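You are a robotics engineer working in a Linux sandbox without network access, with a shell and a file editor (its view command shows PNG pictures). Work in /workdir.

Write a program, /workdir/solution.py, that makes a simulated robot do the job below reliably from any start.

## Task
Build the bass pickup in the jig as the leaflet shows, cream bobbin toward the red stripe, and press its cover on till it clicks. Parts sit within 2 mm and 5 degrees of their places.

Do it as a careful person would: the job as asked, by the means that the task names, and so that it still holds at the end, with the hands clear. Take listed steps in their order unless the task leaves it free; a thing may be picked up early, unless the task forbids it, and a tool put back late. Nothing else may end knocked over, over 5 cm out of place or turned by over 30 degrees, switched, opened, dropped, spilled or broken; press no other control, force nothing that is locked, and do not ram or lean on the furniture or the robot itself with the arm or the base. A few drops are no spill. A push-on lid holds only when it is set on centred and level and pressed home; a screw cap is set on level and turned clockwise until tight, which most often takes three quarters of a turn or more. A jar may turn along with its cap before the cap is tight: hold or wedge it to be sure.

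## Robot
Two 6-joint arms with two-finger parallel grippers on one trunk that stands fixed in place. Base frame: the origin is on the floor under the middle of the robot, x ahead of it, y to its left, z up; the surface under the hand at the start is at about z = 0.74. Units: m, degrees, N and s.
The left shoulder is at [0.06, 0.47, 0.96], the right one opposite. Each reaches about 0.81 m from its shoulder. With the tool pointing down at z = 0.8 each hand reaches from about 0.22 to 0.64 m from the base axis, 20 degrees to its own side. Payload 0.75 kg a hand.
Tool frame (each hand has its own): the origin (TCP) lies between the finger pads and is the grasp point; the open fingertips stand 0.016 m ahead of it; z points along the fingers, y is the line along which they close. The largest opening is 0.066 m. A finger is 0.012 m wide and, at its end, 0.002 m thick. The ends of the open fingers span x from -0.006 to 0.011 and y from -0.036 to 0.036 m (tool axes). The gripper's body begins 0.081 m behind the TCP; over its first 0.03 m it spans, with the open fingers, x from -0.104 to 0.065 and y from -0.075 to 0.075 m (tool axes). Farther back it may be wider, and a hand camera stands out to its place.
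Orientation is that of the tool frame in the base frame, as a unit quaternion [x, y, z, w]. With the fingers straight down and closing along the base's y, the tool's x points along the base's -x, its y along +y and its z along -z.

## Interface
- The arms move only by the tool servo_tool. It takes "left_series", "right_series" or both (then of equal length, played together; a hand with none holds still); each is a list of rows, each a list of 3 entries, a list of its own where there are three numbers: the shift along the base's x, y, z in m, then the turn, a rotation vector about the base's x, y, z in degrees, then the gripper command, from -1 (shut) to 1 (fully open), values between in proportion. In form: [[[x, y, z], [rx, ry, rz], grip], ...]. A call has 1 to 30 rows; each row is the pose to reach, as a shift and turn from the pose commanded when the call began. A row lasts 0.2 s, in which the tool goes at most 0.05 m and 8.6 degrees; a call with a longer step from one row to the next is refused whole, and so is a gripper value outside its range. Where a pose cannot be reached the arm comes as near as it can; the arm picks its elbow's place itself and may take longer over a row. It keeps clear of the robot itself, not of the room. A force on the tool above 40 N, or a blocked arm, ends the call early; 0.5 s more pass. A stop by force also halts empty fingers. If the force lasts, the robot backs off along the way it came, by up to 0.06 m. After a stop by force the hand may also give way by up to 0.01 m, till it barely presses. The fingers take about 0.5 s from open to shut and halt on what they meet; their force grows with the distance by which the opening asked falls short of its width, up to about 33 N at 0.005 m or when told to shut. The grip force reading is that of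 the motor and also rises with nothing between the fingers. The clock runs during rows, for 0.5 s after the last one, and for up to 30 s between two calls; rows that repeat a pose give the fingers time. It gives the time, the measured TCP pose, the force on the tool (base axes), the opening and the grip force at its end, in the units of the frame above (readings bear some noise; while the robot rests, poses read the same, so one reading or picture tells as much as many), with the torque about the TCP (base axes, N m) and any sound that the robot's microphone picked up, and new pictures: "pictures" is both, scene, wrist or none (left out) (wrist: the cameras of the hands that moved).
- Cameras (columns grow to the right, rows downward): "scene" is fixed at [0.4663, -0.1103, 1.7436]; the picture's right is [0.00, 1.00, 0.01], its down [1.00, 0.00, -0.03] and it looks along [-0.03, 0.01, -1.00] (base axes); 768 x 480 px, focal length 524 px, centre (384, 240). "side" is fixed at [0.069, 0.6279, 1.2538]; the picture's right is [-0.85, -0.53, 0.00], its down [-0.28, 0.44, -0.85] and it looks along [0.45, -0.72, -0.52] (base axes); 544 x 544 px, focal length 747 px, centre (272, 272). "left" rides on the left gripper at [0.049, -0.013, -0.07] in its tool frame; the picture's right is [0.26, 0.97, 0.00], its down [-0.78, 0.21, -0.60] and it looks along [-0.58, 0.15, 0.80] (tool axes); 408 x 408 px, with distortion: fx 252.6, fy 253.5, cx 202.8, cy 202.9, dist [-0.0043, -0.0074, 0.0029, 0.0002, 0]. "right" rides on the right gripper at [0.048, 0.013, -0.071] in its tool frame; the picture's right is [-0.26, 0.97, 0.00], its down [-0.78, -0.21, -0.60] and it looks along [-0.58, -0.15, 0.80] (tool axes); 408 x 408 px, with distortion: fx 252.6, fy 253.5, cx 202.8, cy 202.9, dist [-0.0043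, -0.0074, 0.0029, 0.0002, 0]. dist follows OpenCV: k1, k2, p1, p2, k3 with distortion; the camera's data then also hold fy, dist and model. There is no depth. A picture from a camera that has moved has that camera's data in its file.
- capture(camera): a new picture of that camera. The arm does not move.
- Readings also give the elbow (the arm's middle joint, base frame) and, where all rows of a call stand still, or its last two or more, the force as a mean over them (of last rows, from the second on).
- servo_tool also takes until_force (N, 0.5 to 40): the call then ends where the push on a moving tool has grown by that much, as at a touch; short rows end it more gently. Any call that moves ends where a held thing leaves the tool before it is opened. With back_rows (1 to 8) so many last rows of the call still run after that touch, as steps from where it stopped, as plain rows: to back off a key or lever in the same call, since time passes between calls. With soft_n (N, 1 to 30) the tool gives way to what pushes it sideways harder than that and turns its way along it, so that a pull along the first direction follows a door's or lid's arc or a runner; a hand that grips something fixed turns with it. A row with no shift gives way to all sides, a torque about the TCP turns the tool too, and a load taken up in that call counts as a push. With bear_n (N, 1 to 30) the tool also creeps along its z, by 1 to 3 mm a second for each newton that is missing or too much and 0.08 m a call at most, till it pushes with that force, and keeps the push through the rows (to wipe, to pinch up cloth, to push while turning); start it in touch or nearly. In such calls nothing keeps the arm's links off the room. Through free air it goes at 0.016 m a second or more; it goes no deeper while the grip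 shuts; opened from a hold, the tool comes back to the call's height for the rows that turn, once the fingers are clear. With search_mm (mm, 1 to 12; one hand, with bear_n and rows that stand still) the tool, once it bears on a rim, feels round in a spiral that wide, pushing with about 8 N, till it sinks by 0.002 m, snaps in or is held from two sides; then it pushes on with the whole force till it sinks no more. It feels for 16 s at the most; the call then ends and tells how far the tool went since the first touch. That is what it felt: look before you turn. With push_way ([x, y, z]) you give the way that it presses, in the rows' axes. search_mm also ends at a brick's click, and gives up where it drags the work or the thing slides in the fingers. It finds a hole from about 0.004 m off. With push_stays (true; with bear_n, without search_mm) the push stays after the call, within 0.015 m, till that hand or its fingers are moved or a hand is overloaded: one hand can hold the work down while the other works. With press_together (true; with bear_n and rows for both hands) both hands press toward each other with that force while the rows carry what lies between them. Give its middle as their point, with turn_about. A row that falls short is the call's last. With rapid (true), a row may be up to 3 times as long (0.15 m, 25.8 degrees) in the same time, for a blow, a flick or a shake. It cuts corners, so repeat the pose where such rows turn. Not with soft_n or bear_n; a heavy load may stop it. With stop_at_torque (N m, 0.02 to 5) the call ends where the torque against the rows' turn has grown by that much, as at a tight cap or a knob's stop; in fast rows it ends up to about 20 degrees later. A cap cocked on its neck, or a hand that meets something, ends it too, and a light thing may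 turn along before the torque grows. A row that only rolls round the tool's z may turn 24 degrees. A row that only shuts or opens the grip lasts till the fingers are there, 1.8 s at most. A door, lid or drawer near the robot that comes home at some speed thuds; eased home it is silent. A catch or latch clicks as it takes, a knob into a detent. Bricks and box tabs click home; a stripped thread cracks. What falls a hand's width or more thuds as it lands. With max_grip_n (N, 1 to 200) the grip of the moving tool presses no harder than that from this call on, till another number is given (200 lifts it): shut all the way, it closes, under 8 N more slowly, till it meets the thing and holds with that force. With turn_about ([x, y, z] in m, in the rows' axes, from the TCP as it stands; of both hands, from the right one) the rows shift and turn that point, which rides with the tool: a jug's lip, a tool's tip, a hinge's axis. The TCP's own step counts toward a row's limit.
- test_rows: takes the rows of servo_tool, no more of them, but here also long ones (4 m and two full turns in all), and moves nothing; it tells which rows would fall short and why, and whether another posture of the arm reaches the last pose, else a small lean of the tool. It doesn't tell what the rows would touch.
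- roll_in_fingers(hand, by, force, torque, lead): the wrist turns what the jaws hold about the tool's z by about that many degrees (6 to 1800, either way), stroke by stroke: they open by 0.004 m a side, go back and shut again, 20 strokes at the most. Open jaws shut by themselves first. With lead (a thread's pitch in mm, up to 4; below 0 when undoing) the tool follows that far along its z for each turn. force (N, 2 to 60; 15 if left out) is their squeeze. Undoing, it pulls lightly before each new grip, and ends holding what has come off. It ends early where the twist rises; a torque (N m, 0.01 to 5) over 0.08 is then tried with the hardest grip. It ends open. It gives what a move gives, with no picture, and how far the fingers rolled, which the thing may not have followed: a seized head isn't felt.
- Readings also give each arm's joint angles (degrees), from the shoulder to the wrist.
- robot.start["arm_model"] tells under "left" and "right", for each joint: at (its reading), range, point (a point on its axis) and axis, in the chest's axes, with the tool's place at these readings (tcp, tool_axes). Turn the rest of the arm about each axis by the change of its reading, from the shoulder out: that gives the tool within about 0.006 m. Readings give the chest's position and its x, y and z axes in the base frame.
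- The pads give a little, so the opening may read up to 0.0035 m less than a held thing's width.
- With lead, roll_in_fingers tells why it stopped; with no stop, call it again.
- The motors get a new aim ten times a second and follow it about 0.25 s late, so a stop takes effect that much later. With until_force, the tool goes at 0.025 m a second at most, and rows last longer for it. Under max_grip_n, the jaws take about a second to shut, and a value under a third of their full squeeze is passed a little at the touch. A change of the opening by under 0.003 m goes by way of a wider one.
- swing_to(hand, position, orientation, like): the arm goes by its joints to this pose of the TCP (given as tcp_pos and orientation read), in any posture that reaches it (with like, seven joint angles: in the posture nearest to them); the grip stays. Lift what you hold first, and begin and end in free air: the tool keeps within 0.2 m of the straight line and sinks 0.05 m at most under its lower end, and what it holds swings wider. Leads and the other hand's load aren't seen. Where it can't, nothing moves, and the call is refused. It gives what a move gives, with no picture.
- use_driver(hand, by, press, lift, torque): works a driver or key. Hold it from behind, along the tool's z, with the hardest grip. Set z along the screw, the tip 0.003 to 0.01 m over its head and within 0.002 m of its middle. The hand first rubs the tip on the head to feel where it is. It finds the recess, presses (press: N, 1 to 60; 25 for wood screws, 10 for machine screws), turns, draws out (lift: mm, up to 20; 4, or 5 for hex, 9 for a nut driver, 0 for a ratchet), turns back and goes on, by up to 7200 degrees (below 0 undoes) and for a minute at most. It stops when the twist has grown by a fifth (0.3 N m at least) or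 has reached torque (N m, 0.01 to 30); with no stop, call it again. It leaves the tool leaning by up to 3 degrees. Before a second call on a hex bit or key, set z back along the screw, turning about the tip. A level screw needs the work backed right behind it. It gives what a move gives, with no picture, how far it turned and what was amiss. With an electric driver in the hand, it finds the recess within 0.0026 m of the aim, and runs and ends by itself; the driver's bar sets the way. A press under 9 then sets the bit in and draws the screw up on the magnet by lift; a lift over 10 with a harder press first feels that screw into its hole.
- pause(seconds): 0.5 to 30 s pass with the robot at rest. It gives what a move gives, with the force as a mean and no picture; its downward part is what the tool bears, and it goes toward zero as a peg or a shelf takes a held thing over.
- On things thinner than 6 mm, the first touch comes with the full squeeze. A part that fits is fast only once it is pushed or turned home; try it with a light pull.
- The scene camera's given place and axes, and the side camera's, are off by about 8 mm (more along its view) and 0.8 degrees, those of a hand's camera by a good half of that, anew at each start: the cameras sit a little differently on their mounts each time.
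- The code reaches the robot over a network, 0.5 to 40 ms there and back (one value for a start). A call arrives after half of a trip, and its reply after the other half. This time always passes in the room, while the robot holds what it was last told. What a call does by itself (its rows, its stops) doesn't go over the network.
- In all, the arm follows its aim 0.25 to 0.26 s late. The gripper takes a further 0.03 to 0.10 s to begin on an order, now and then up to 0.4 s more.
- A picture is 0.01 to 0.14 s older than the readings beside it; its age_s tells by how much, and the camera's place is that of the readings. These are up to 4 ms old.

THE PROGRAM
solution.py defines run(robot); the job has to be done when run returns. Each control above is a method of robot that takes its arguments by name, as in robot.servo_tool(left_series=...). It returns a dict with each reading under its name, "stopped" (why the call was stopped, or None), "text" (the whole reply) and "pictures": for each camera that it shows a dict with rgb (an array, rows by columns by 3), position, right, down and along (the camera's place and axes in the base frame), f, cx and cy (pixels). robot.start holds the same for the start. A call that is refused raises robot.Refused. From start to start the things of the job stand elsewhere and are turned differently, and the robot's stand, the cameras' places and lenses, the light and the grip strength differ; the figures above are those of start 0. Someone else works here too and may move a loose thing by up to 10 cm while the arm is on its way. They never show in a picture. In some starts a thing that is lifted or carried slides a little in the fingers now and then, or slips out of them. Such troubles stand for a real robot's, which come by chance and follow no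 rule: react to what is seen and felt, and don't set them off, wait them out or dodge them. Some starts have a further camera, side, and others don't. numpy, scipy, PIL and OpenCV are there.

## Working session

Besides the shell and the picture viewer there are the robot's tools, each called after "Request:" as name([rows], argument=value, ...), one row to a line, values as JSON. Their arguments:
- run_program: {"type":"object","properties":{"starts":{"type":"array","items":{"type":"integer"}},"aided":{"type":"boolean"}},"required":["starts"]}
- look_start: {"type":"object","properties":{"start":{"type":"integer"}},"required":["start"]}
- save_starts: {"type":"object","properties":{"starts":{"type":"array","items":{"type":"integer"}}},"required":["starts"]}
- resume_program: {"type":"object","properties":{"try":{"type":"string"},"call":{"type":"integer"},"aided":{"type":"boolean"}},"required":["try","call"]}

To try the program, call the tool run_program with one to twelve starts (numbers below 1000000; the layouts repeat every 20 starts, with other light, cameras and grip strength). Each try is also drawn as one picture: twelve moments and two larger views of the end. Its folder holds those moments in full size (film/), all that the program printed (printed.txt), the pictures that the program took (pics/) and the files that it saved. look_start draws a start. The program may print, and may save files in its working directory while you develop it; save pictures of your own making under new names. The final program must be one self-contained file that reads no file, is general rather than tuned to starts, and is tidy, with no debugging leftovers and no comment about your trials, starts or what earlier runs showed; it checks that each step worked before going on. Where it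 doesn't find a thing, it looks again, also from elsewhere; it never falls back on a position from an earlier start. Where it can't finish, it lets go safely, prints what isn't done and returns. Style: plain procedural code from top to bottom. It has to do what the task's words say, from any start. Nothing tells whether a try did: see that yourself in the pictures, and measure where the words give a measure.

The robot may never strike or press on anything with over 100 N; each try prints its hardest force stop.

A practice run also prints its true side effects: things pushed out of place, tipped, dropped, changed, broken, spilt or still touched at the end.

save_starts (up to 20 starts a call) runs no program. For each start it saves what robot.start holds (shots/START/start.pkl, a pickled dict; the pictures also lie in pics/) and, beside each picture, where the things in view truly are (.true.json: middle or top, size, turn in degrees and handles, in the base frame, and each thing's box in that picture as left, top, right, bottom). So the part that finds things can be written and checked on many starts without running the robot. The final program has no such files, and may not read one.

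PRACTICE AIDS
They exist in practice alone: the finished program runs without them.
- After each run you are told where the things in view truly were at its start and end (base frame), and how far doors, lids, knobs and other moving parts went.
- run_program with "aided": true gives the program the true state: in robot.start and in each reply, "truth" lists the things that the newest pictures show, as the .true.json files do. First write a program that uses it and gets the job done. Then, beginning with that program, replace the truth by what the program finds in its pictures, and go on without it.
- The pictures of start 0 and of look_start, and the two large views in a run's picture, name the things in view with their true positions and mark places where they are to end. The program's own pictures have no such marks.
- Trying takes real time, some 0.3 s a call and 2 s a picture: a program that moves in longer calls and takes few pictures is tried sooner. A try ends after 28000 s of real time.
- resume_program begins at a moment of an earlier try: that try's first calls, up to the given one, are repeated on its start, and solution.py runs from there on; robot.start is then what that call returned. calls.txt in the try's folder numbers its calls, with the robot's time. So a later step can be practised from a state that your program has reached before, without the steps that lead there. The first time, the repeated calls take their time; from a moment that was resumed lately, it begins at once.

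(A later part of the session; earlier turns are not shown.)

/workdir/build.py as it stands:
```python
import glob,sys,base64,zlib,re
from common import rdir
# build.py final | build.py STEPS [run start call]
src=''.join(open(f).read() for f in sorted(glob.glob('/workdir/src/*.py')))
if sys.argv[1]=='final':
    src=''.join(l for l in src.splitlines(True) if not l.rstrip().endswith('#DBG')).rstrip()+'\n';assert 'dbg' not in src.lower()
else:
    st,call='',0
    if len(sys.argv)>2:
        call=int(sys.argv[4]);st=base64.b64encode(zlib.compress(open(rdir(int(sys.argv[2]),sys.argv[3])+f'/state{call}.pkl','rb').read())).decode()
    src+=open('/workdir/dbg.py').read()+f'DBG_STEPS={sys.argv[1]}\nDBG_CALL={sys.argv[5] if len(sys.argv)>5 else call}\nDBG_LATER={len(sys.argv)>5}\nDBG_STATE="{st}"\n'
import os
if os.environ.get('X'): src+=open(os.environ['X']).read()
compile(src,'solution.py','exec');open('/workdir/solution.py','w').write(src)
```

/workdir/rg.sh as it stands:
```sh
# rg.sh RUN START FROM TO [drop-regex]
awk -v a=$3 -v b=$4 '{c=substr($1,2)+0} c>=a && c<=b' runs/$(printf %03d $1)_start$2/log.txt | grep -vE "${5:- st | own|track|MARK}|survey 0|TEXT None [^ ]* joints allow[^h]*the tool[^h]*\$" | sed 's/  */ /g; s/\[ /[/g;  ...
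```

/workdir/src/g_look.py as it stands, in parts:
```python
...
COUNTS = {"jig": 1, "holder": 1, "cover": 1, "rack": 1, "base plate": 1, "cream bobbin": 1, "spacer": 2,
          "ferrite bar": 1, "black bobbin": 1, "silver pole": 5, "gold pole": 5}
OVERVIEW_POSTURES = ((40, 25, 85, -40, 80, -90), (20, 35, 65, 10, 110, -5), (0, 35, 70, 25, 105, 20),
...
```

```bash
cd /workdir && W=150 ./rg.sh 40 87 690 1400 ' st |own|track|spotted|MARK|Lost' | sed 's/silver pole/sp/g; s/rack[^ ]* //' | head -30; grep -B6 -A1 NEARLEAF runs/033_start84/log.txt | grep -v " st " | cut -c1-170
```

```text
692 #12 locate sp 34/40 [0.18 -0.51 -7.55 -0.01 0.38 -0.4]
698 gripped 8.4 23.2 [0.26 0.28 -0.33 0.09 -0.04 -0.22]
714 plan sp 3.4 right [-13. 0 14. -59. 0 170.] [380. -45. 751. 62. 62. -74.] True
717 #13 locate sp 30/40 [-0.29 -4. -0.14 0.43 0.04 0.71]
724 gripped 8.4 23.5 [-0.44 1.06 -2. 0.02 0.31 -0.15]
739 plan sp 0.7 right [6. -2. 29. 1. 10. -15.] [538. -106. 761. 0 0 -105.] True
743 #14 locate sp 30/30 [-0.99 -0.48 0 0 0. -0.]
751 gripped 8.200000000000001 24.0 [0.25 0.51 0.4 0.11 0.01 -0.08]
754 #15 fresh sp 13/15 [-0.15 0.33 0 0 0 -0.]
757 slide [0 -0.03 -0.12 0 0. 0.]
757 #16 hold sp 12/15 [0 -0.03 -0.12 0 0. 0.]
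761 slide [-0.02 -0.03 0.03 0 0 0.]
761 #18 hold sp 15/16 [-0.02 -0.03 0.03 0 0 0.]
782 peck 19 11.3 -1.6 [0.37 0.33 -9.73 0 -0.26 -0.11]
788 #21 seated sp 30/30 [0.26 0.34 1.41 0 0 -0.]
788 result 0.42488001189097735 1.411497631878181 False
[823 t982]    own cream bobbin 96 103 [0.09 0.03 0.01]
[823 t982] #236 seated gold pole 37/48 [ 0.46 -0.3  -0.    0.    0.    0.  ]
[823 t982] result 0.5497295839275809 -0.0014453146415266114 False
[824 t983] MARK cover
[824 t983] plan cover 14.3 right [ -4. -22.  25.  -5.   0. 180.] [340. -90. 740.  -0.  -0. -90.] False
[830 t1000] #237 locate cover 177/179 [-0.09  0.28 -0.1   0.1  -0.08 -0.01]
[830 t1000] NEARLEAF 7.5 [ 573.91 -166.97  767.04] 13.4
[833 t1003] NEARLEAF -0.9 [ 573.88 -166.98  753.04] 13.4
```

```bash
cd /workdir && sed -i 's/^DROP_P = .*/DROP_P = [.15, .15, .15, .15, .2, .3] + [.25] * 10 + [.6]/' x_drop.py && X=x_drop.py python build.py 17
```

```text
(no output)
```

Request:
run_program(starts=[101,102,105,109,112,113,115,119])

```text
start 101: the program ran to its end; ended at 1910 s after 1313 calls; force stops 0; side effects: none; picture: runs/041_start101/film.png
truly, at the start (base frame, m): pickup base plate middle [0.343, -0.271, 0.762], turned -75.0 degrees; ferrite bar middle [0.403, -0.256, 0.757], turned -75.0 degrees; spacer strip middle [0.437, -0.247, 0.757], turned -75.0 degrees; spacer strip middle [0.467, -0.239, 0.757], turned -75.0 degrees; cream bobbin middle [0.433, 0.313, 0.746], turned 32.0 degrees; gold pole piece middle [0.288, 0.022, 0.752], turned 17.0 degrees; gold pole piece middle [0.552, 0.017, 0.752], turned -53.0 degrees; gold pole piece middle [0.289, -0.041, 0.752], turned 151.0 degrees; gold pole piece middle [0.347, -0.058, 0.752], turned 89.0 degrees; gold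 pole piece middle [0.396, -0.085, 0.752], turned -179.0 degrees; black bobbin middle [0.486, 0.148, 0.746], turned -68.0 degrees; silver pole piece middle [0.377, -0.001, 0.752], turned -157.0 degrees; silver pole piece middle [0.538, 0.202, 0.752], turned 103.0 degrees; silver pole piece middle [0.464, 0.225, 0.752], turned 180.0 degrees; silver pole piece middle [0.401, 0.028, 0.752], turned -89.0 degrees; silver pole piece middle [0.375, -0.035, 0.752], turned -56.0 degrees
truly, at the end (base frame, m): pickup base plate middle [0.477, -0.04, 0.766], turned 90.0 degrees; ferrite bar middle [0.476, -0.041, 0.763], turned 90.0 degrees; spacer strip middle [0.458, -0.041, 0.763], turned 90.0 degrees; spacer strip middle [0.495, -0.04, 0.763], turned 90.0 degrees; cream bobbin middle [0.465, -0.04, 0.773], turned -90.0 degrees; gold pole piece middle [0.288, 0.022, 0.752], turned 17.0 degrees; gold pole piece middle [0.552, 0.017, 0.752], turned -53.0 degrees; gold pole piece middle [0.289, -0.041, 0.752], turned 151.0 degrees; gold pole piece middle [0.347, -0.058, 0.752], turned 89.0 degrees; gold pole piece middle [0.396, -0.085, 0.752], turned -179.0 degrees; black bobbin middle [0.487, -0.041, 0.773], turned -90.0 degrees; silver pole piece middle [0.461, -0.055, 0.784], turned 48.0 degrees; silver pole piece middle [0.487, -0.04, 0.772], turned 132.0 degrees; silver pole piece middle [0.487, -0.024, 0.772], turned -145.0 degrees; silver pole piece middle [0.487, -0.074, 0.772], turned -103.0 degrees; silver pole piece middle [0.487, -0.057, 0.772], turned -101.0 degrees
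Trying again: the black bobbin isn't where it was.
Trying again: test drop.
Trying again: test drop.
Trying again: test drop.
Trying again: no loose silver pole is in sight.
Trying again: no loose silver pole is in sight.
Trying again: no loose silver pole is in sight.
Trying again: no loose silver pole is in sight.
Trying again: no loose silver pole is in sight.
Trying again: no loose silver pole is in sight.
Trying again: no loose silver pole is in sight.
Trying again: no loose silver pole is in sight.
Trying again: no loose silver pole is in sight.
Trying again: no loose silver pole is in sight.
Trying again: no loose silver pole is in sight.
Trying again: no loose silver pole is in sight.
Giving up: the silver pole couldn't be put in. Not done: silver pole, gold pole, gold pole, gold pole, gold pole, gold pole, cover

start 102: the program ran to its end; ended at 3158 s after 2703 calls; force stops 0; side effects: none; picture: runs/041_start102/film.png
truly, at the start (base frame, m): pickup base plate middle [0.364, -0.031, 0.759], turned -13.0 degrees; ferrite bar middle [0.376, -0.263, 0.757], turned -94.0 degrees; spacer strip middle [0.411, -0.265, 0.757], turned -94.0 degrees; spacer strip middle [0.442, -0.268, 0.757], turned -94.0 degrees; cream bobbin middle [0.374, 0.014, 0.746], turned -79.0 degrees; gold pole piece middle [0.455, 0.071, 0.752], turned -35.0 degrees; gold pole piece middle [0.403, 0.277, 0.752], turned 47.0 degrees; gold pole piece middle [0.503, 0.081, 0.752], turned 88.0 degrees; gold pole piece middle [0.432, 0.153, 0.752], turned 176.0 degrees; gold pole piece middle [0.553, 0.145, 0.752], turned 125.0 degrees; black bobbin middle [0.524, 0.225, 0.746], turned -97.0 degrees; silver pole piece middle [0.294, 0.124, 0.752], turned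 133.0 degrees; silver pole piece middle [0.405, -0.145, 0.752], turned -77.0 degrees; silver pole piece middle [0.289, 0.043, 0.752], turned -84.0 degrees; silver pole piece middle [0.332, 0.315, 0.752], turned -149.0 degrees; silver pole piece middle [0.475, 0.151, 0.752], turned -146.0 degrees
truly, at the end (base frame, m): pickup base plate middle [0.477, -0.04, 0.766], turned 90.0 degrees; ferrite bar middle [0.477, -0.04, 0.763], turned 90.0 degrees; spacer strip middle [0.459, -0.04, 0.763], turned 90.0 degrees; spacer strip middle [0.495, -0.04, 0.763], turned 90.0 degrees; cream bobbin middle [0.465, -0.041, 0.773], turned -90.0 degrees; gold pole piece middle [0.466, -0.006, 0.772], turned -17.0 degrees; gold pole piece middle [0.465, -0.023, 0.772], turned 106.0 degrees; gold pole piece middle [0.466, -0.074, 0.772], turned 129.0 degrees; gold pole piece middle [0.466, -0.057, 0.772], turned -66.0 degrees; gold pole piece middle [0.465, -0.04, 0.772], turned 81.0 degrees; black bobbin middle [0.487, -0.041, 0.773], turned -90.0 degrees; silver pole piece middle [0.487, -0.04, 0.772], turned 102.0 degrees; silver pole piece middle [0.487, -0.074, 0.772], turned -77.0 degrees; silver pole piece middle [0.487, -0.057, 0.772], turned 173.0 degrees; silver pole piece middle [0.488, -0.023, 0.772], turned -115.0 degrees; silver pole piece middle [0.488, -0.006, 0.772], turned -169.0 degrees
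Trying again: test drop.
Trying again: test drop.
Trying again: test drop.
Trying again: test drop.
Trying again: the cover doesn't go into its place.
Trying again: the cover doesn't go into its place.
Trying again: the cover doesn't go into its place.
Trying again: the cover doesn't go into its place.
Trying again: the cover doesn't go into its place.
Trying again: the cover doesn't go into its place.
Trying again: the cover doesn't go into its place.
Trying again: the cover doesn't go into its place.
Trying again: the cover doesn't go into its place.
Trying again: the cover doesn't go into its place.
Trying again: the cover doesn't go into its place.
Giving up: the cover couldn't be put in. Not done: cover

start 105: the program ran to its end; ended at 1746 s after 1337 calls; force stops 0; side effects: none; picture: runs/041_start105/film.png
truly, at the start (base frame, m): pickup base plate middle [0.346, -0.042, 0.756], turned -82.0 degrees; ferrite bar middle [0.406, -0.39, 0.757], turned -58.0 degrees; spacer strip middle [0.435, -0.371, 0.757], turned -58.0 degrees; spacer strip middle [0.462, -0.355, 0.757], turned -58.0 degrees; cream bobbin middle [0.554, -0.103, 0.746], turned -94.0 degrees; gold pole piece middle [0.46, 0.141, 0.752], turned 36.0 degrees; gold pole piece middle [0.319, 0.037, 0.752], turned 65.0 degrees; gold pole piece middle [0.454, 0.074, 0.752], turned -123.0 degrees; gold pole piece middle [0.609, 0.1, 0.752], turned 161.0 degrees; gold pole piece middle [0.358, -0.169, 0.752], turned -61.0 degrees; black bobbin middle [0.512, 0.023, 0.746], turned -177.0 degrees; silver pole piece middle [0.32, -0.221, 0.752], turned 20.0 degrees; silver pole piece middle [0.543, 0.079, 0.752], turned 140.0 degrees; silver pole piece middle [0.437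, -0.024, 0.752], turned 40.0 degrees; silver pole piece middle [0.291, 0.016, 0.752], turned 158.0 degrees; silver pole piece middle [0.334, -0.131, 0.752], turned -79.0 degrees
truly, at the end (base frame, m): pickup base plate middle [0.477, -0.14, 0.766], turned -90.0 degrees; ferrite bar middle [0.477, -0.14, 0.763], turned -90.0 degrees; spacer strip middle [0.459, -0.14, 0.763], turned -90.0 degrees; spacer strip middle [0.495, -0.14, 0.763], turned -90.0 degrees; cream bobbin middle [0.466, -0.14, 0.773], turned -90.0 degrees; gold pole piece middle [0.466, -0.123, 0.772], turned 111.0 degrees; gold pole piece middle [0.466, -0.14, 0.772], turned -161.0 degrees; gold pole piece middle [0.466, -0.157, 0.772], turned 103.0 degrees; gold pole piece middle [0.466, -0.106, 0.772], turned -170.0 degrees; gold pole piece middle [0.466, -0.174, 0.772], turned -179.0 degrees; black bobbin middle [0.488, -0.14, 0.773], turned 90.0 degrees; silver pole piece middle [0.488, -0.14, 0.772], turned 52.0 degrees; silver pole piece middle [0.488, -0.123, 0.772], turned -168.0 degrees; silver pole piece middle [0.488, -0.174, 0.772], turned -6.0 degrees; silver pole piece middle [0.488, -0.106, 0.772], turned 139.0 degrees; silver pole piece middle [0.488, -0.157, 0.772], turned -37.0 degrees
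Trying again: test drop.
Trying again: something is in the way of the spacer.
Trying again: something is in the way of the spacer.
Trying again: the fingers didn't close on the spacer as they should.
Trying again: test drop.
Trying again: test drop.
Trying again: test drop.
The pickup is built, and its cover has clicked on.

start 109: the program ran to its end; ended at 1427 s after 1135 calls; force stops 0; side effects: none; picture: runs/041_start109/film.png
truly, at the start (base frame, m): pickup base plate middle [0.305, -0.197, 0.759], turned 60.0 degrees; ferrite bar middle [0.387, -0.186, 0.757], turned -118.0 degrees; spacer strip middle [0.418, -0.202, 0.757], turned -118.0 degrees; spacer strip middle [0.445, -0.217, 0.757], turned -118.0 degrees; cream bobbin middle [0.534, 0.427, 0.746], turned -90.0 degrees; gold pole piece middle [0.301, 0.047, 0.752], turned 28.0 degrees; gold pole piece middle [0.658, 0.296, 0.752], turned -130.0 degrees; gold pole piece middle [0.289, 0.275, 0.752], turned -82.0 degrees; gold pole piece middle [0.304, 0.239, 0.752], turned -155.0 degrees; gold pole piece middle [0.468, 0.274, 0.752], turned 42.0 degrees; black bobbin middle [0.507, 0.163, 0.746], turned -15.0 degrees; silver pole piece middle [0.301, 0.166, 0.752], turned 46.0 degrees; silver pole piece middle [0.463, 0.221, 0.752], turned -136.0 degrees; silver pole piece middle [0.382, 0.027, 0.752], turned -48.0 degrees; silver pole piece middle [0.354, 0.085, 0.752], turned -30.0 degrees; silver pole piece middle [0.346, 0.057, 0.752], turned 44.0 degrees
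truly, at the end (base frame, m): pickup base plate middle [0.477, 0.06, 0.766], turned -90.0 degrees; ferrite bar middle [0.477, 0.059, 0.763], turned 90.0 degrees; spacer strip middle [0.496, 0.059, 0.763], turned 90.0 degrees; spacer strip middle [0.459, 0.059, 0.763], turned 90.0 degrees; cream bobbin middle [0.466, 0.059, 0.773], turned -90.0 degrees; gold pole piece middle [0.466, 0.026, 0.772], turned -123.0 degrees; gold pole piece middle [0.466, 0.094, 0.772], turned 153.0 degrees; gold pole piece middle [0.466, 0.077, 0.772], turned 67.0 degrees; gold pole piece middle [0.466, 0.06, 0.772], turned -80.0 degrees; gold pole piece middle [0.466, 0.043, 0.772], turned 71.0 degrees; black bobbin middle [0.488, 0.059, 0.773], turned -90.0 degrees; silver pole piece middle [0.488, 0.094, 0.772], turned 121.0 degrees; silver pole piece middle [0.488, 0.077, 0.772], turned 149.0 degrees; silver pole piece middle [0.488, 0.026, 0.772], turned -63.0 degrees; silver pole piece middle [0.488, 0.043, 0.772], turned 26.0 degrees; silver pole piece middle [0.488, 0.06, 0.772], turned 135.0 degrees
Trying again: test drop.
Trying again: test drop.
Trying again: test drop.
The pickup is built, and its cover has clicked on.

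start 112: the program ran to its end; ended at 3079 s after 2243 calls; force stops 1, the hardest at 44 N; side effects: none; picture: runs/041_start112/film.png
truly, at the start (base frame, m): pickup base plate middle [0.359, -0.125, 0.748], turned 159.0 degrees; ferrite bar middle [0.398, -0.257, 0.757], turned -81.0 degrees; spacer strip middle [0.433, -0.251, 0.757], turned -81.0 degrees; spacer strip middle [0.463, -0.246, 0.757], turned -81.0 degrees; cream bobbin middle [0.603, 0.27, 0.746], turned 118.0 degrees; gold pole piece middle [0.505, 0.22, 0.752], turned -167.0 degrees; gold pole piece middle [0.445, 0.275, 0.752], turned -112.0 degrees; gold pole piece middle [0.556, 0.116, 0.752], turned 95.0 degrees; gold pole piece middle [0.309, 0.198, 0.752], turned 127.0 degrees; gold pole piece middle [0.292, 0.08, 0.752], turned 12.0 degrees; black bobbin middle [0.336, -0.001, 0.746], turned -43.0 degrees; silver pole piece middle [0.549, 0.154, 0.752], turned 57.0 degrees; silver pole piece middle [0.459, 0.102, 0.752], turned -45.0 degrees; silver pole piece middle [0.377, 0.298, 0.752], turned 158.0 degrees; silver pole piece middle [0.543, 0.073, 0.752], turned -161.0 degrees; silver pole piece middle [0.458, 0.136, 0.752], turned -171.0 degrees
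truly, at the end (base frame, m): pickup base plate middle [0.478, -0.04, 0.766], turned 90.0 degrees; spacer strip middle [0.46, -0.04, 0.763], turned 90.0 degrees; spacer strip middle [0.496, -0.039, 0.763], turned 90.0 degrees; cream bobbin middle [0.467, -0.039, 0.773], turned 90.0 degrees; gold pole piece middle [0.467, -0.056, 0.772], turned -107.0 degrees; gold pole piece middle [0.467, -0.023, 0.772], turned 25.0 degrees; gold pole piece middle [0.467, -0.073, 0.772], turned 64.0 degrees; gold pole piece middle [0.467, -0.039, 0.772], turned -97.0 degrees; gold pole piece middle [0.398, -0.005, 0.745], turned 141.0 degrees; black bobbin middle [0.489, -0.04, 0.773], turned -90.0 degrees; silver pole piece middle [0.489, -0.023, 0.772], turned -93.0 degrees; silver pole piece middle [0.489, -0.074, 0.772], turned -134.0 degrees; silver pole piece middle [0.489, -0.006, 0.772], turned 163.0 degrees; silver pole piece middle [0.489, -0.057, 0.772], turned 112.0 degrees; silver pole piece middle [0.489, -0.04, 0.772], turned 74.0 degrees; pickup cover middle [0.553, -0.375, 0.75], turned 50.0 degrees
Trying again: test drop.
Trying again: the fingers didn't close on the ferrite bar as they should.
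Trying again: the spacer isn't where it was.
Trying again: the right arm stopped in row 4 (right hand): the force on the tool passed its limit at 44 N (the readings are from after the stop).
Trying again: the fingers didn't close on the spacer as they should.
Trying again: test drop.
Trying again: test drop.
Trying again: the silver pole doesn't go into its place.
Trying again: the silver pole isn't where it was.
Trying again: the silver pole isn't where it was.
Trying again: the silver pole isn't where it was.
Trying again: test drop.
Trying again: test drop.
Trying again: the gold pole isn't where it was.
Trying again: the gold pole isn't where it was.
Trying again: the fingers didn't close on the gold pole as they should.
Trying again: the gold pole isn't where it was.
Trying again: the gold pole isn't where it was.
Trying again: the gold pole isn't where it was.
Trying again: something is in the way of the gold pole.
Trying again: the fingers didn't close on the gold pole as they should.
Trying again: no loose gold pole is in sight.
Trying again: no loose gold pole is in sight.
Trying again: no loose gold pole is in sight.
Giving up: the gold pole couldn't be put in. Not done: gold pole, cover

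start 113: the program ran to its end; ended at 2788 s after 2051 calls; force stops 0; side effects: none; picture: runs/041_start113/film.png
truly, at the start (base frame, m): pickup base plate middle [0.355, -0.074, 0.748], turned 25.0 degrees; ferrite bar middle [0.386, -0.33, 0.757], turned -97.0 degrees; spacer strip middle [0.421, -0.334, 0.757], turned -97.0 degrees; spacer strip middle [0.452, -0.338, 0.757], turned -97.0 degrees; cream bobbin middle [0.48, 0.213, 0.746], turned -90.0 degrees; gold pole piece middle [0.309, 0.047, 0.752], turned -87.0 degrees; gold pole piece middle [0.471, 0.027, 0.752], turned 21.0 degrees; gold pole piece middle [0.438, 0.065, 0.752], turned 141.0 degrees; gold pole piece middle [0.534, 0.194, 0.752], turned -136.0 degrees; gold pole piece middle [0.476, 0.059, 0.752], turned 153.0 degrees; black bobbin middle [0.523, 0.064, 0.746], turned -80.0 degrees; silver pole piece middle [0.567, -0.13, 0.752], turned -4.0 degrees; silver pole piece middle [0.39, -0.007, 0.752], turned -50.0 degrees; silver pole piece middle [0.478, 0.116, 0.752], turned 3.0 degrees; silver pole piece middle [0.292, 0.195, 0.752], turned -148.0 degrees; silver pole piece middle [0.287, 0.084, 0.752], turned -60.0 degrees
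truly, at the end (base frame, m): pickup base plate middle [0.477, -0.09, 0.766], turned 90.0 degrees; ferrite bar middle [0.477, -0.091, 0.763], turned -90.0 degrees; spacer strip middle [0.495, -0.091, 0.763], turned -90.0 degrees; spacer strip middle [0.459, -0.09, 0.763], turned -90.0 degrees; cream bobbin middle [0.466, -0.091, 0.773], turned -90.0 degrees; gold pole piece middle [0.466, -0.091, 0.772], turned 121.0 degrees; gold pole piece middle [0.466, -0.125, 0.772], turned 112.0 degrees; gold pole piece middle [0.466, -0.057, 0.772], turned -75.0 degrees; gold pole piece middle [0.467, -0.074, 0.772], turned 138.0 degrees; gold pole piece middle [0.466, -0.108, 0.772], turned 170.0 degrees; black bobbin middle [0.488, -0.091, 0.773], turned -90.0 degrees; silver pole piece middle [0.488, -0.124, 0.772], turned -18.0 degrees; silver pole piece middle [0.488, -0.108, 0.772], turned -125.0 degrees; silver pole piece middle [0.488, -0.09, 0.772], turned -163.0 degrees; silver pole piece middle [0.488, -0.056, 0.772], turned 170.0 degrees; silver pole piece middle [0.488, -0.074, 0.772], turned -103.0 degrees
Trying again: test drop.
Trying again: test drop.
Trying again: the right arm fell short.
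Trying again: something is in the way of the spacer.
Trying again: the right arm stopped in row 3 (right hand): the held thing left the tool.
Trying again: the left arm stopped in row 7 (left hand): the held thing left the tool.
Trying again: test drop.
Trying again: test drop.
Trying again: the gold pole isn't where it was.
Trying again: test drop.
Trying again: test drop.
Trying again: the gold pole isn't where it was.
Trying again: no loose gold pole is in sight.
Trying again: the gold pole isn't where it was.
Trying again: the gold pole isn't where it was.
The pickup is built, and its cover has clicked on.

start 115: the program ran to its end; ended at 3290 s after 2534 calls; force stops 0; side effects: none; picture: runs/041_start115/film.png
truly, at the start (base frame, m): pickup base plate middle [0.322, -0.018, 0.748], turned 108.0 degrees; ferrite bar middle [0.393, -0.152, 0.757], turned -78.0 degrees; spacer strip middle [0.427, -0.145, 0.757], turned -78.0 degrees; spacer strip middle [0.457, -0.138, 0.757], turned -78.0 degrees; cream bobbin middle [0.613, 0.311, 0.746], turned 117.0 degrees; gold pole piece middle [0.503, 0.18, 0.752], turned -136.0 degrees; gold pole piece middle [0.333, 0.372, 0.752], turned -69.0 degrees; gold pole piece middle [0.4, 0.003, 0.752], turned 178.0 degrees; gold pole piece middle [0.466, 0.169, 0.752], turned -132.0 degrees; gold pole piece middle [0.361, 0.332, 0.752], turned -42.0 degrees; black bobbin middle [0.557, 0.048, 0.746], turned 68.0 degrees; silver pole piece middle [0.395, -0.027, 0.752], turned 48.0 degrees; silver pole piece middle [0.548, 0.3, 0.752], turned 4.0 degrees; silver pole piece middle [0.293, 0.368, 0.752], turned -161.0 degrees; silver pole piece middle [0.283, 0.176, 0.752], turned 139.0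 degrees; silver pole piece middle [0.302, 0.286, 0.752], turned -77.0 degrees
truly, at the end (base frame, m): pickup base plate middle [0.477, 0.011, 0.766], turned 90.0 degrees; ferrite bar middle [0.477, 0.011, 0.763], turned 90.0 degrees; spacer strip middle [0.458, 0.011, 0.763], turned -90.0 degrees; spacer strip middle [0.495, 0.011, 0.763], turned -90.0 degrees; cream bobbin middle [0.465, 0.011, 0.773], turned 90.0 degrees; gold pole piece middle [0.465, -0.023, 0.772], turned 50.0 degrees; gold pole piece middle [0.465, 0.011, 0.772], turned 142.0 degrees; gold pole piece middle [0.479, -0.02, 0.784], turned 179.0 degrees; gold pole piece middle [0.465, 0.028, 0.772], turned -100.0 degrees; gold pole piece middle [0.465, -0.006, 0.772], turned 137.0 degrees; black bobbin middle [0.488, 0.011, 0.773], turned -90.0 degrees; silver pole piece middle [0.488, -0.023, 0.772], turned 11.0 degrees; silver pole piece middle [0.487, 0.011, 0.772], turned -33.0 degrees; silver pole piece middle [0.487, 0.028, 0.772], turned -116.0 degrees; silver pole piece middle [0.488, -0.006, 0.772], turned -62.0 degrees; silver pole piece middle [0.487, 0.045, 0.772], turned 58.0 degrees
Trying again: the left arm stopped in row 7 (left hand): the held thing left the tool.
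Trying again: test drop.
Trying again: test drop.
Trying again: test drop.
Trying again: the left arm stopped in row 19 (left hand): the held thing left the tool.
Trying again: test drop.
Trying again: the gold pole doesn't go into its place.
Trying again: the gold pole doesn't go into its place.
Trying again: the fingers didn't close on the gold pole as they should.
Trying again: the fingers didn't close on the gold pole as they should.
Trying again: the fingers didn't close on the gold pole as they should.
Trying again: the gold pole isn't where it was.
Trying again: the gold pole isn't where it was.
Trying again: the gold pole isn't where it was.
Trying again: the gold pole isn't where it was.
Trying again: no loose gold pole is in sight.
Trying again: the gold pole isn't where it was.
Trying again: the gold pole isn't where it was.
Trying again: no loose gold pole is in sight.
Trying again: no loose gold pole is in sight.
Trying again: no loose gold pole is in sight.
Trying again: no loose gold pole is in sight.
Trying again: no loose gold pole is in sight.
Giving up: the gold pole couldn't be put in. Not done: gold pole, cover

start 119: the program ran to its end; ended at 1818 s after 1254 calls; force stops 0; side effects: none; picture: runs/041_start119/film.png
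truly, at the start (base frame, m): pickup base plate middle [0.343, -0.196, 0.762], turned -118.0 degrees; ferrite bar middle [0.398, -0.225, 0.757], turned -118.0 degrees; spacer strip middle [0.429, -0.241, 0.757], turned -118.0 degrees; spacer strip middle [0.456, -0.255, 0.757], turned -118.0 degrees; cream bobbin middle [0.481, 0.237, 0.746], turned -85.0 degrees; gold pole piece middle [0.513, 0.097, 0.752], turned -161.0 degrees; gold pole piece middle [0.35, 0.296, 0.752], turned 168.0 degrees; gold pole piece middle [0.397, 0.295, 0.752], turned 125.0 degrees; gold pole piece middle [0.619, 0.217, 0.752], turned 124.0 degrees; gold pole piece middle [0.299, -0.067, 0.752], turned 6.0 degrees; black bobbin middle [0.377, 0.004, 0.746], turned -84.0 degrees; silver pole piece middle [0.494, 0.052, 0.752], turned -56.0 degrees; silver pole piece middle [0.543, 0.158, 0.752], turned -132.0 degrees; silver pole piece middle [0.505, 0.13, 0.752], turned 35.0 degrees; silver pole piece middle [0.321, -0.036, 0.752], turned 90.0 degrees; silver pole piece middle [0.577, 0.225, 0.752], turned 34.0 degrees
truly, at the end (base frame, m): pickup base plate middle [0.477, -0.04, 0.766], turned -90.0 degrees; ferrite bar middle [0.477, -0.039, 0.763], turned -90.0 degrees; spacer strip middle [0.495, -0.04, 0.763], turned -90.0 degrees; spacer strip middle [0.459, -0.04, 0.763], turned -90.0 degrees; cream bobbin middle [0.466, -0.04, 0.773], turned -90.0 degrees; gold pole piece middle [0.513, 0.097, 0.752], turned -161.0 degrees; gold pole piece middle [0.35, 0.296, 0.752], turned 168.0 degrees; gold pole piece middle [0.397, 0.295, 0.752], turned 125.0 degrees; gold pole piece middle [0.619, 0.217, 0.752], turned 124.0 degrees; gold pole piece middle [0.299, -0.067,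 0.752], turned 6.0 degrees; black bobbin middle [0.487, -0.039, 0.773], turned -90.0 degrees; silver pole piece middle [0.487, -0.074, 0.772], turned 10.0 degrees; silver pole piece middle [0.488, -0.04, 0.772], turned -89.0 degrees; silver pole piece middle [0.594, -0.009, 0.745], turned -2.0 degrees; silver pole piece middle [0.487, -0.057, 0.772], turned -169.0 degrees; silver pole piece middle [0.487, -0.022, 0.772], turned -28.0 degrees
Trying again: the right arm stopped in row 10 (right hand): the held thing left the tool.
Trying again: the base plate isn't between the fingers.
Trying again: test drop.
Trying again: the black bobbin isn't where it was.
Trying again: test drop.
Trying again: no hand can get at the silver pole.
Trying again: no hand can get at the silver pole.
Trying again: no hand can press on the silver pole.
Trying again: no hand can press on the silver pole.
Trying again: no loose silver pole is in sight.
Trying again: no loose silver pole is in sight.
Trying again: no loose silver pole is in sight.
Trying again: no hand can press on the silver pole.
Trying again: the silver pole isn't where it was.
Trying again: no loose silver pole is in sight.
Trying again: the fingers didn't close on the silver pole as they should.
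Trying again: no hand can press on the silver pole.
Giving up: the silver pole couldn't be put in. Not done: silver pole, gold pole, gold pole, gold pole, gold pole, gold pole, cover
```

```bash
cd /workdir && ls && wc -l src/*.py && python st.py 041 600
```

```text
b4.pkl
build.py
common.py
dbg.py
e.py
e1.py
e2.py
e3.py
e4.py
e5.py
e6.py
e7.py
e8.py
e9.py
ed.py
jig4.pkl
jig4b.pkl
layouts.pkl
lg.sh
lib.py
lying.pkl
off.py
pics
probe_lib.py
r5.pkl
refit.py
rg.sh
runs
seated.pkl
sh.py
shapes_dev.py
shots
sl.py
sm.sh
so.py
solution.py
src
src_030
src_033
st.py
st8.npz
st9.npz
start0
sv.py
t1.py
t10.py
t11.py
t12.py
t13.py
t14.py
t15.py
t16.py
t17.py
t18.py
t19.py
t2.py
t20.py
t21.py
t22.py
t23.py
t24.py
t25.py
t26.py
t27.py
t28.py
t29.py
t3.py
t30.py
t31.py
t32.py
t33.py
t34.py
t35.py
t36.py
t37.py
t38.py
t38b.py
t39.py
t4.py
t40.py
t41.py
t42.py
t43.py
t44.py
t45.py
t46.py
t47.py
t48.py
t49.py
t5.py
t50.py
t51.py
t52.py
t53.py
t54.py
t55.py
t56.py
t57.py
t58.py
t59.py
t6.py
t60.py
t61.py
t62.py
t63.py
t64.py
t65.py
t66.py
t67.py
t68.py
t69.py
t7.py
t70.py
t8.py
t9.py
v
views4.pkl
vis0.py
x5.py
x_a.py
x_chest.py
x_collect.py
x_drag.py
x_drop.py
x_noise.py
x_noise2.py
x_steer.py
x_steer2.py
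   71 src/a_geom.py
   40 src/b_arm.py
  176 src/c_shapes.py
  141 src/d_vision.py
  152 src/e_survey.py
  277 src/f_motion.py
  240 src/g_look.py
  165 src/h_plan.py
  314 src/i_handle.py
  168 src/j_main.py
 1744 total
041_start101 | 86 baR -1.1 | 128 feR -0.0 | 173 spR -0.2 | 223 spR -0.3 | 257 blL !gone {rack-0.89} | 302 blL -0.1 | 336 crL DROP0.0 !test drop {rack-0.88} | 395 crL -0.5 | 435 siR -1.7 | 474 siR -2.5 | 509 siR DROP0.7 !test drop {rack-0.87 silv-0.95 silv-0.95 silv18.56} | 582 siL -2.8 | 625 siL DROP0.7 !test drop {rack-0.88 Lsilv0.69 Lsilv-0.57} {Lsilv-0.57 Lsilv-0.82} | 695 siL | 729 siR -0.5 !unseen {rack-0.87 Lsilv-0.58} !unseen {rack-0.89 Lsilv-0.51} !unseen {rack-0.90 Lsilv38.56} !unseen {rack-0.89 Lsilv-0.55} !unseen {rack-0.88 silv18.51} !unseen {rack-0.88 Lsilv38.48} !unseen {rack-0.87 silv18.55}  | 1313
041_start102 | 79 baR -1.3 | 120 feR -0.4 | 160 spR -0.7 | 219 spR -0.4 | 263 blL -0.0 | 303 crR -0.5 | 347 siR -0.9 | 400 siL DROP0.7 !test drop {rack-0.88 silv-0.87 silv-0.86 silv-0.84 Lsilv-0.80} | 470 siR -2.0 | 514 siR -0.9 | 561 siL -0.0 {Lsilv-0.76} | 604 siL> | 630 siR | 655 siL -2.1 | 699 goL DROP0.4 !test drop {rack-0.88 gold-0.93 gold-0.90 gold-0.89 gold-0.85 gold-0.69} | 755 goL -4.9 | 794 goL -1.3 | 842 goL -1.5 | 878 goL -2.5 {gold-0.65} | 944 goL DROP0.6 !test drop {Lgold-0.76} {Lgold-0.70} | 1013 goL | 1037 goR -0.8 (0.1,1.6) | 1084 coR DROP0.8 !test drop {cove-0.62} | 1148 coR LEAF2.0 LEAF | 2703
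041_start105 | 75 baR -0.7 | 106 feR -0.7 | 146 spR -1.1 | 184 spR DROP0.8 !test drop {spac26.86} | 245 spR !blocked {Lspac26.92} | 305 spR> !blocked {Lspac26.83} | 366 spR> !miss | 380 spR> | 404 spR | 434 spR -0.3 | 483 blR DROP0.6 !test drop {blac18.76} | 542 blR -0.0 | 585 crR -0.5 | 631 siR -0.9 | 669 siR -2.2 | 731 siR -0.3 | 776 siL> | 809 siR DROP0.4 !test drop {silv-0.88 silv-0.83} | 872 siR -2.0 | 927 siR -2.2 | 969 goR -2.4 | 1010 goR -1.1 | 1069 goR -0.3 | 1111 goL -3.3 | 1158 goL -0.4 | 1203 coR DROP0.4 !test drop {cove-0.95} | 1273 coR -0.2 (1.3,1.8) *snap press | 1337
041_start109 | 73 baR> | 100 baL -1.1 | 131 feR DROP0.6 !test drop {ferr-0.97} | 189 feL -0.0 | 234 spR w4.1 4.2 w3.9 -0.0 | 308 spR -0.2 | 350 blL -0.0 | 402 crL DROP0.5 !test drop {Lcrea-0.68} | 461 crL LEAF-3.9 LEAF1.6 | 483 crR -0.3 (0.7,1.8) | 527 siL -0.7 | 583 siL -2.8 | 635 siL -0.4 | 677 siL -3.1 | 723 siL -1.1 | 769 goL -1.3 | 807 goL -1.1 | 855 goL -0.4 | 903 goL -1.8 | 952 goL -1.7 | 1014 coR DROP0.3 !test drop {cove-0.95} | 1072 coR LEAF7.7 -0.1 (0.4,2.3) *snap press | 1135
041_start112 | 76 baR -0.9 | 126 feR DROP0.3 !test drop {rack-0.86 ferr-0.91} | 186 feR !miss | 200 feR -0.2 | 245 spR w4.4 -1.1 | 297 spR !gone {rack-0.86 Lspac14.86} | 340 spR !force | 361 spR> !miss {rack-0.88 spac14.95} | 415 spR -0.4 | 453 blR 0.3 | 499 crL -0.2 | 548 siL -0.1 | 586 siL DROP0.9 !test drop {rack-0.87 silv-0.94 silv-0.92 silv-0.91 Lsilv40.76} | 655 siL -4.7 | 722 siL DROP0.2 !test drop {rack-0.91 silv-0.89 Lsilv40.83 Lsilv0.83} | 781 siL 5.7 5.2 !nogo | 882 siR !gone {rack-0.90 Lsilv40.86 Lsilv0.79 Lsilv-0.60} {Lsilv0.79 Lsilv-0.60 Lsilv40.93} | 938 siR | 961 siR -2.7 {Lsilv-0.60 Lsilv- | 2243
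041_start113 | 79 baR DROP0.3 !test drop {rack-0.78} | 141 baR -0.3 | 176 feR -1.0 | 221 spR DROP0.7 !test drop {rack-0.86 spac14.95 spac18.89} | 279 spR !the right arm fell short | 285 spR !blocked {rack-0.87 spac14.95 Lspac18.85} | 349 spR> | 373 spR !slip {rack-0.82 Lspac14.98 spac14.96} | 429 spR -0.5 | 468 spR | 488 spR -0.4 | 531 blL -0.1 | 577 crL !slip {rack-0.88 crea-0.89} | 640 crL -0.5 | 695 siR -1.6 | 745 siR -1.6 | 790 siL DROP0.6 !test drop {rack-0.87 Lsilv-0.91 silv-0.80 silv-0.79} {silv-0.80 silv-0.79 Lsilv-0.76} | 860 siL> | 881 siR | 905 siR -0.9 {silv-0.79 silv-0.88} | 945 siR -1.9 {silv | 2051
041_start115 | 75 baL -0.8 | 107 feR -1.4 | 151 spR -0.3 | 189 spR -1.3 | 227 blL !slip {Lblac-0.70} | 287 blR> | 330 blL | 354 blL -0.3 | 408 crL -0.8 | 446 siR 5.0 0.7 | 571 siL DROP0.3 !test drop {Lsilv0.92 silv-0.81 silv-0.80 silv-0.72} | 633 siL -0.9 | 695 siL DROP0.0 !test drop {Lsilv-0.91 silv-0.75 Lsilv-0.63} {silv-0.75 Lsilv-0.63 Lsilv0.83} | 778 siL | 806 siR -0.6 {Lsilv-0.63 silv-0.88} | 888 siL DROP0.6 !test drop {Lsilv-0.89 Lsilv-0.65} {Lsilv-0.65 Lsilv0.83} | 970 siL> | 994 siL !slip {Lsilv-0.75 Lsilv0.69} {Lsilv0.69 Lsilv-0.85} | 1055 siR | 1082 siL -4.4 {Lsilv0.58} | 1132 siL | 1164 siL -1. | 2534
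041_start119 | 78 baR !slip !grip {rack-0.82 base18.82} | 142 baR -0.7 | 172 feR -0.1 | 208 spR -0.0 | 241 spR -0.2 | 280 blR DROP0.3 !test drop {rack-0.88 Lblac-0.64} | 340 blL | 367 blR !gone {rack-0.89} | 410 blL -0.1 | 463 crL -0.1 (1.2,0.6) | 505 siL -3.4 | 554 siR -2.3 | 594 siL DROP0.8 !test drop {rack-0.90 silv-0.94 silv-0.93 Lsilv0.78} | 652 siL -0.0 | 702 siL -1.5 {Lsilv-0.79} !noplan {rack-0.91 Lsilv0.77} {Lsilv-0.80} !noplan {rack-0.91 Lsilv-0.78} {Lsilv-0.80} !no hand can press on the silve {rack-0.90 Lsilv0.67} {Lsilv-0.69} !no hand can press on the silve {rack-0.90 Lsilv40.54} !unseen {rack- | 1254
```

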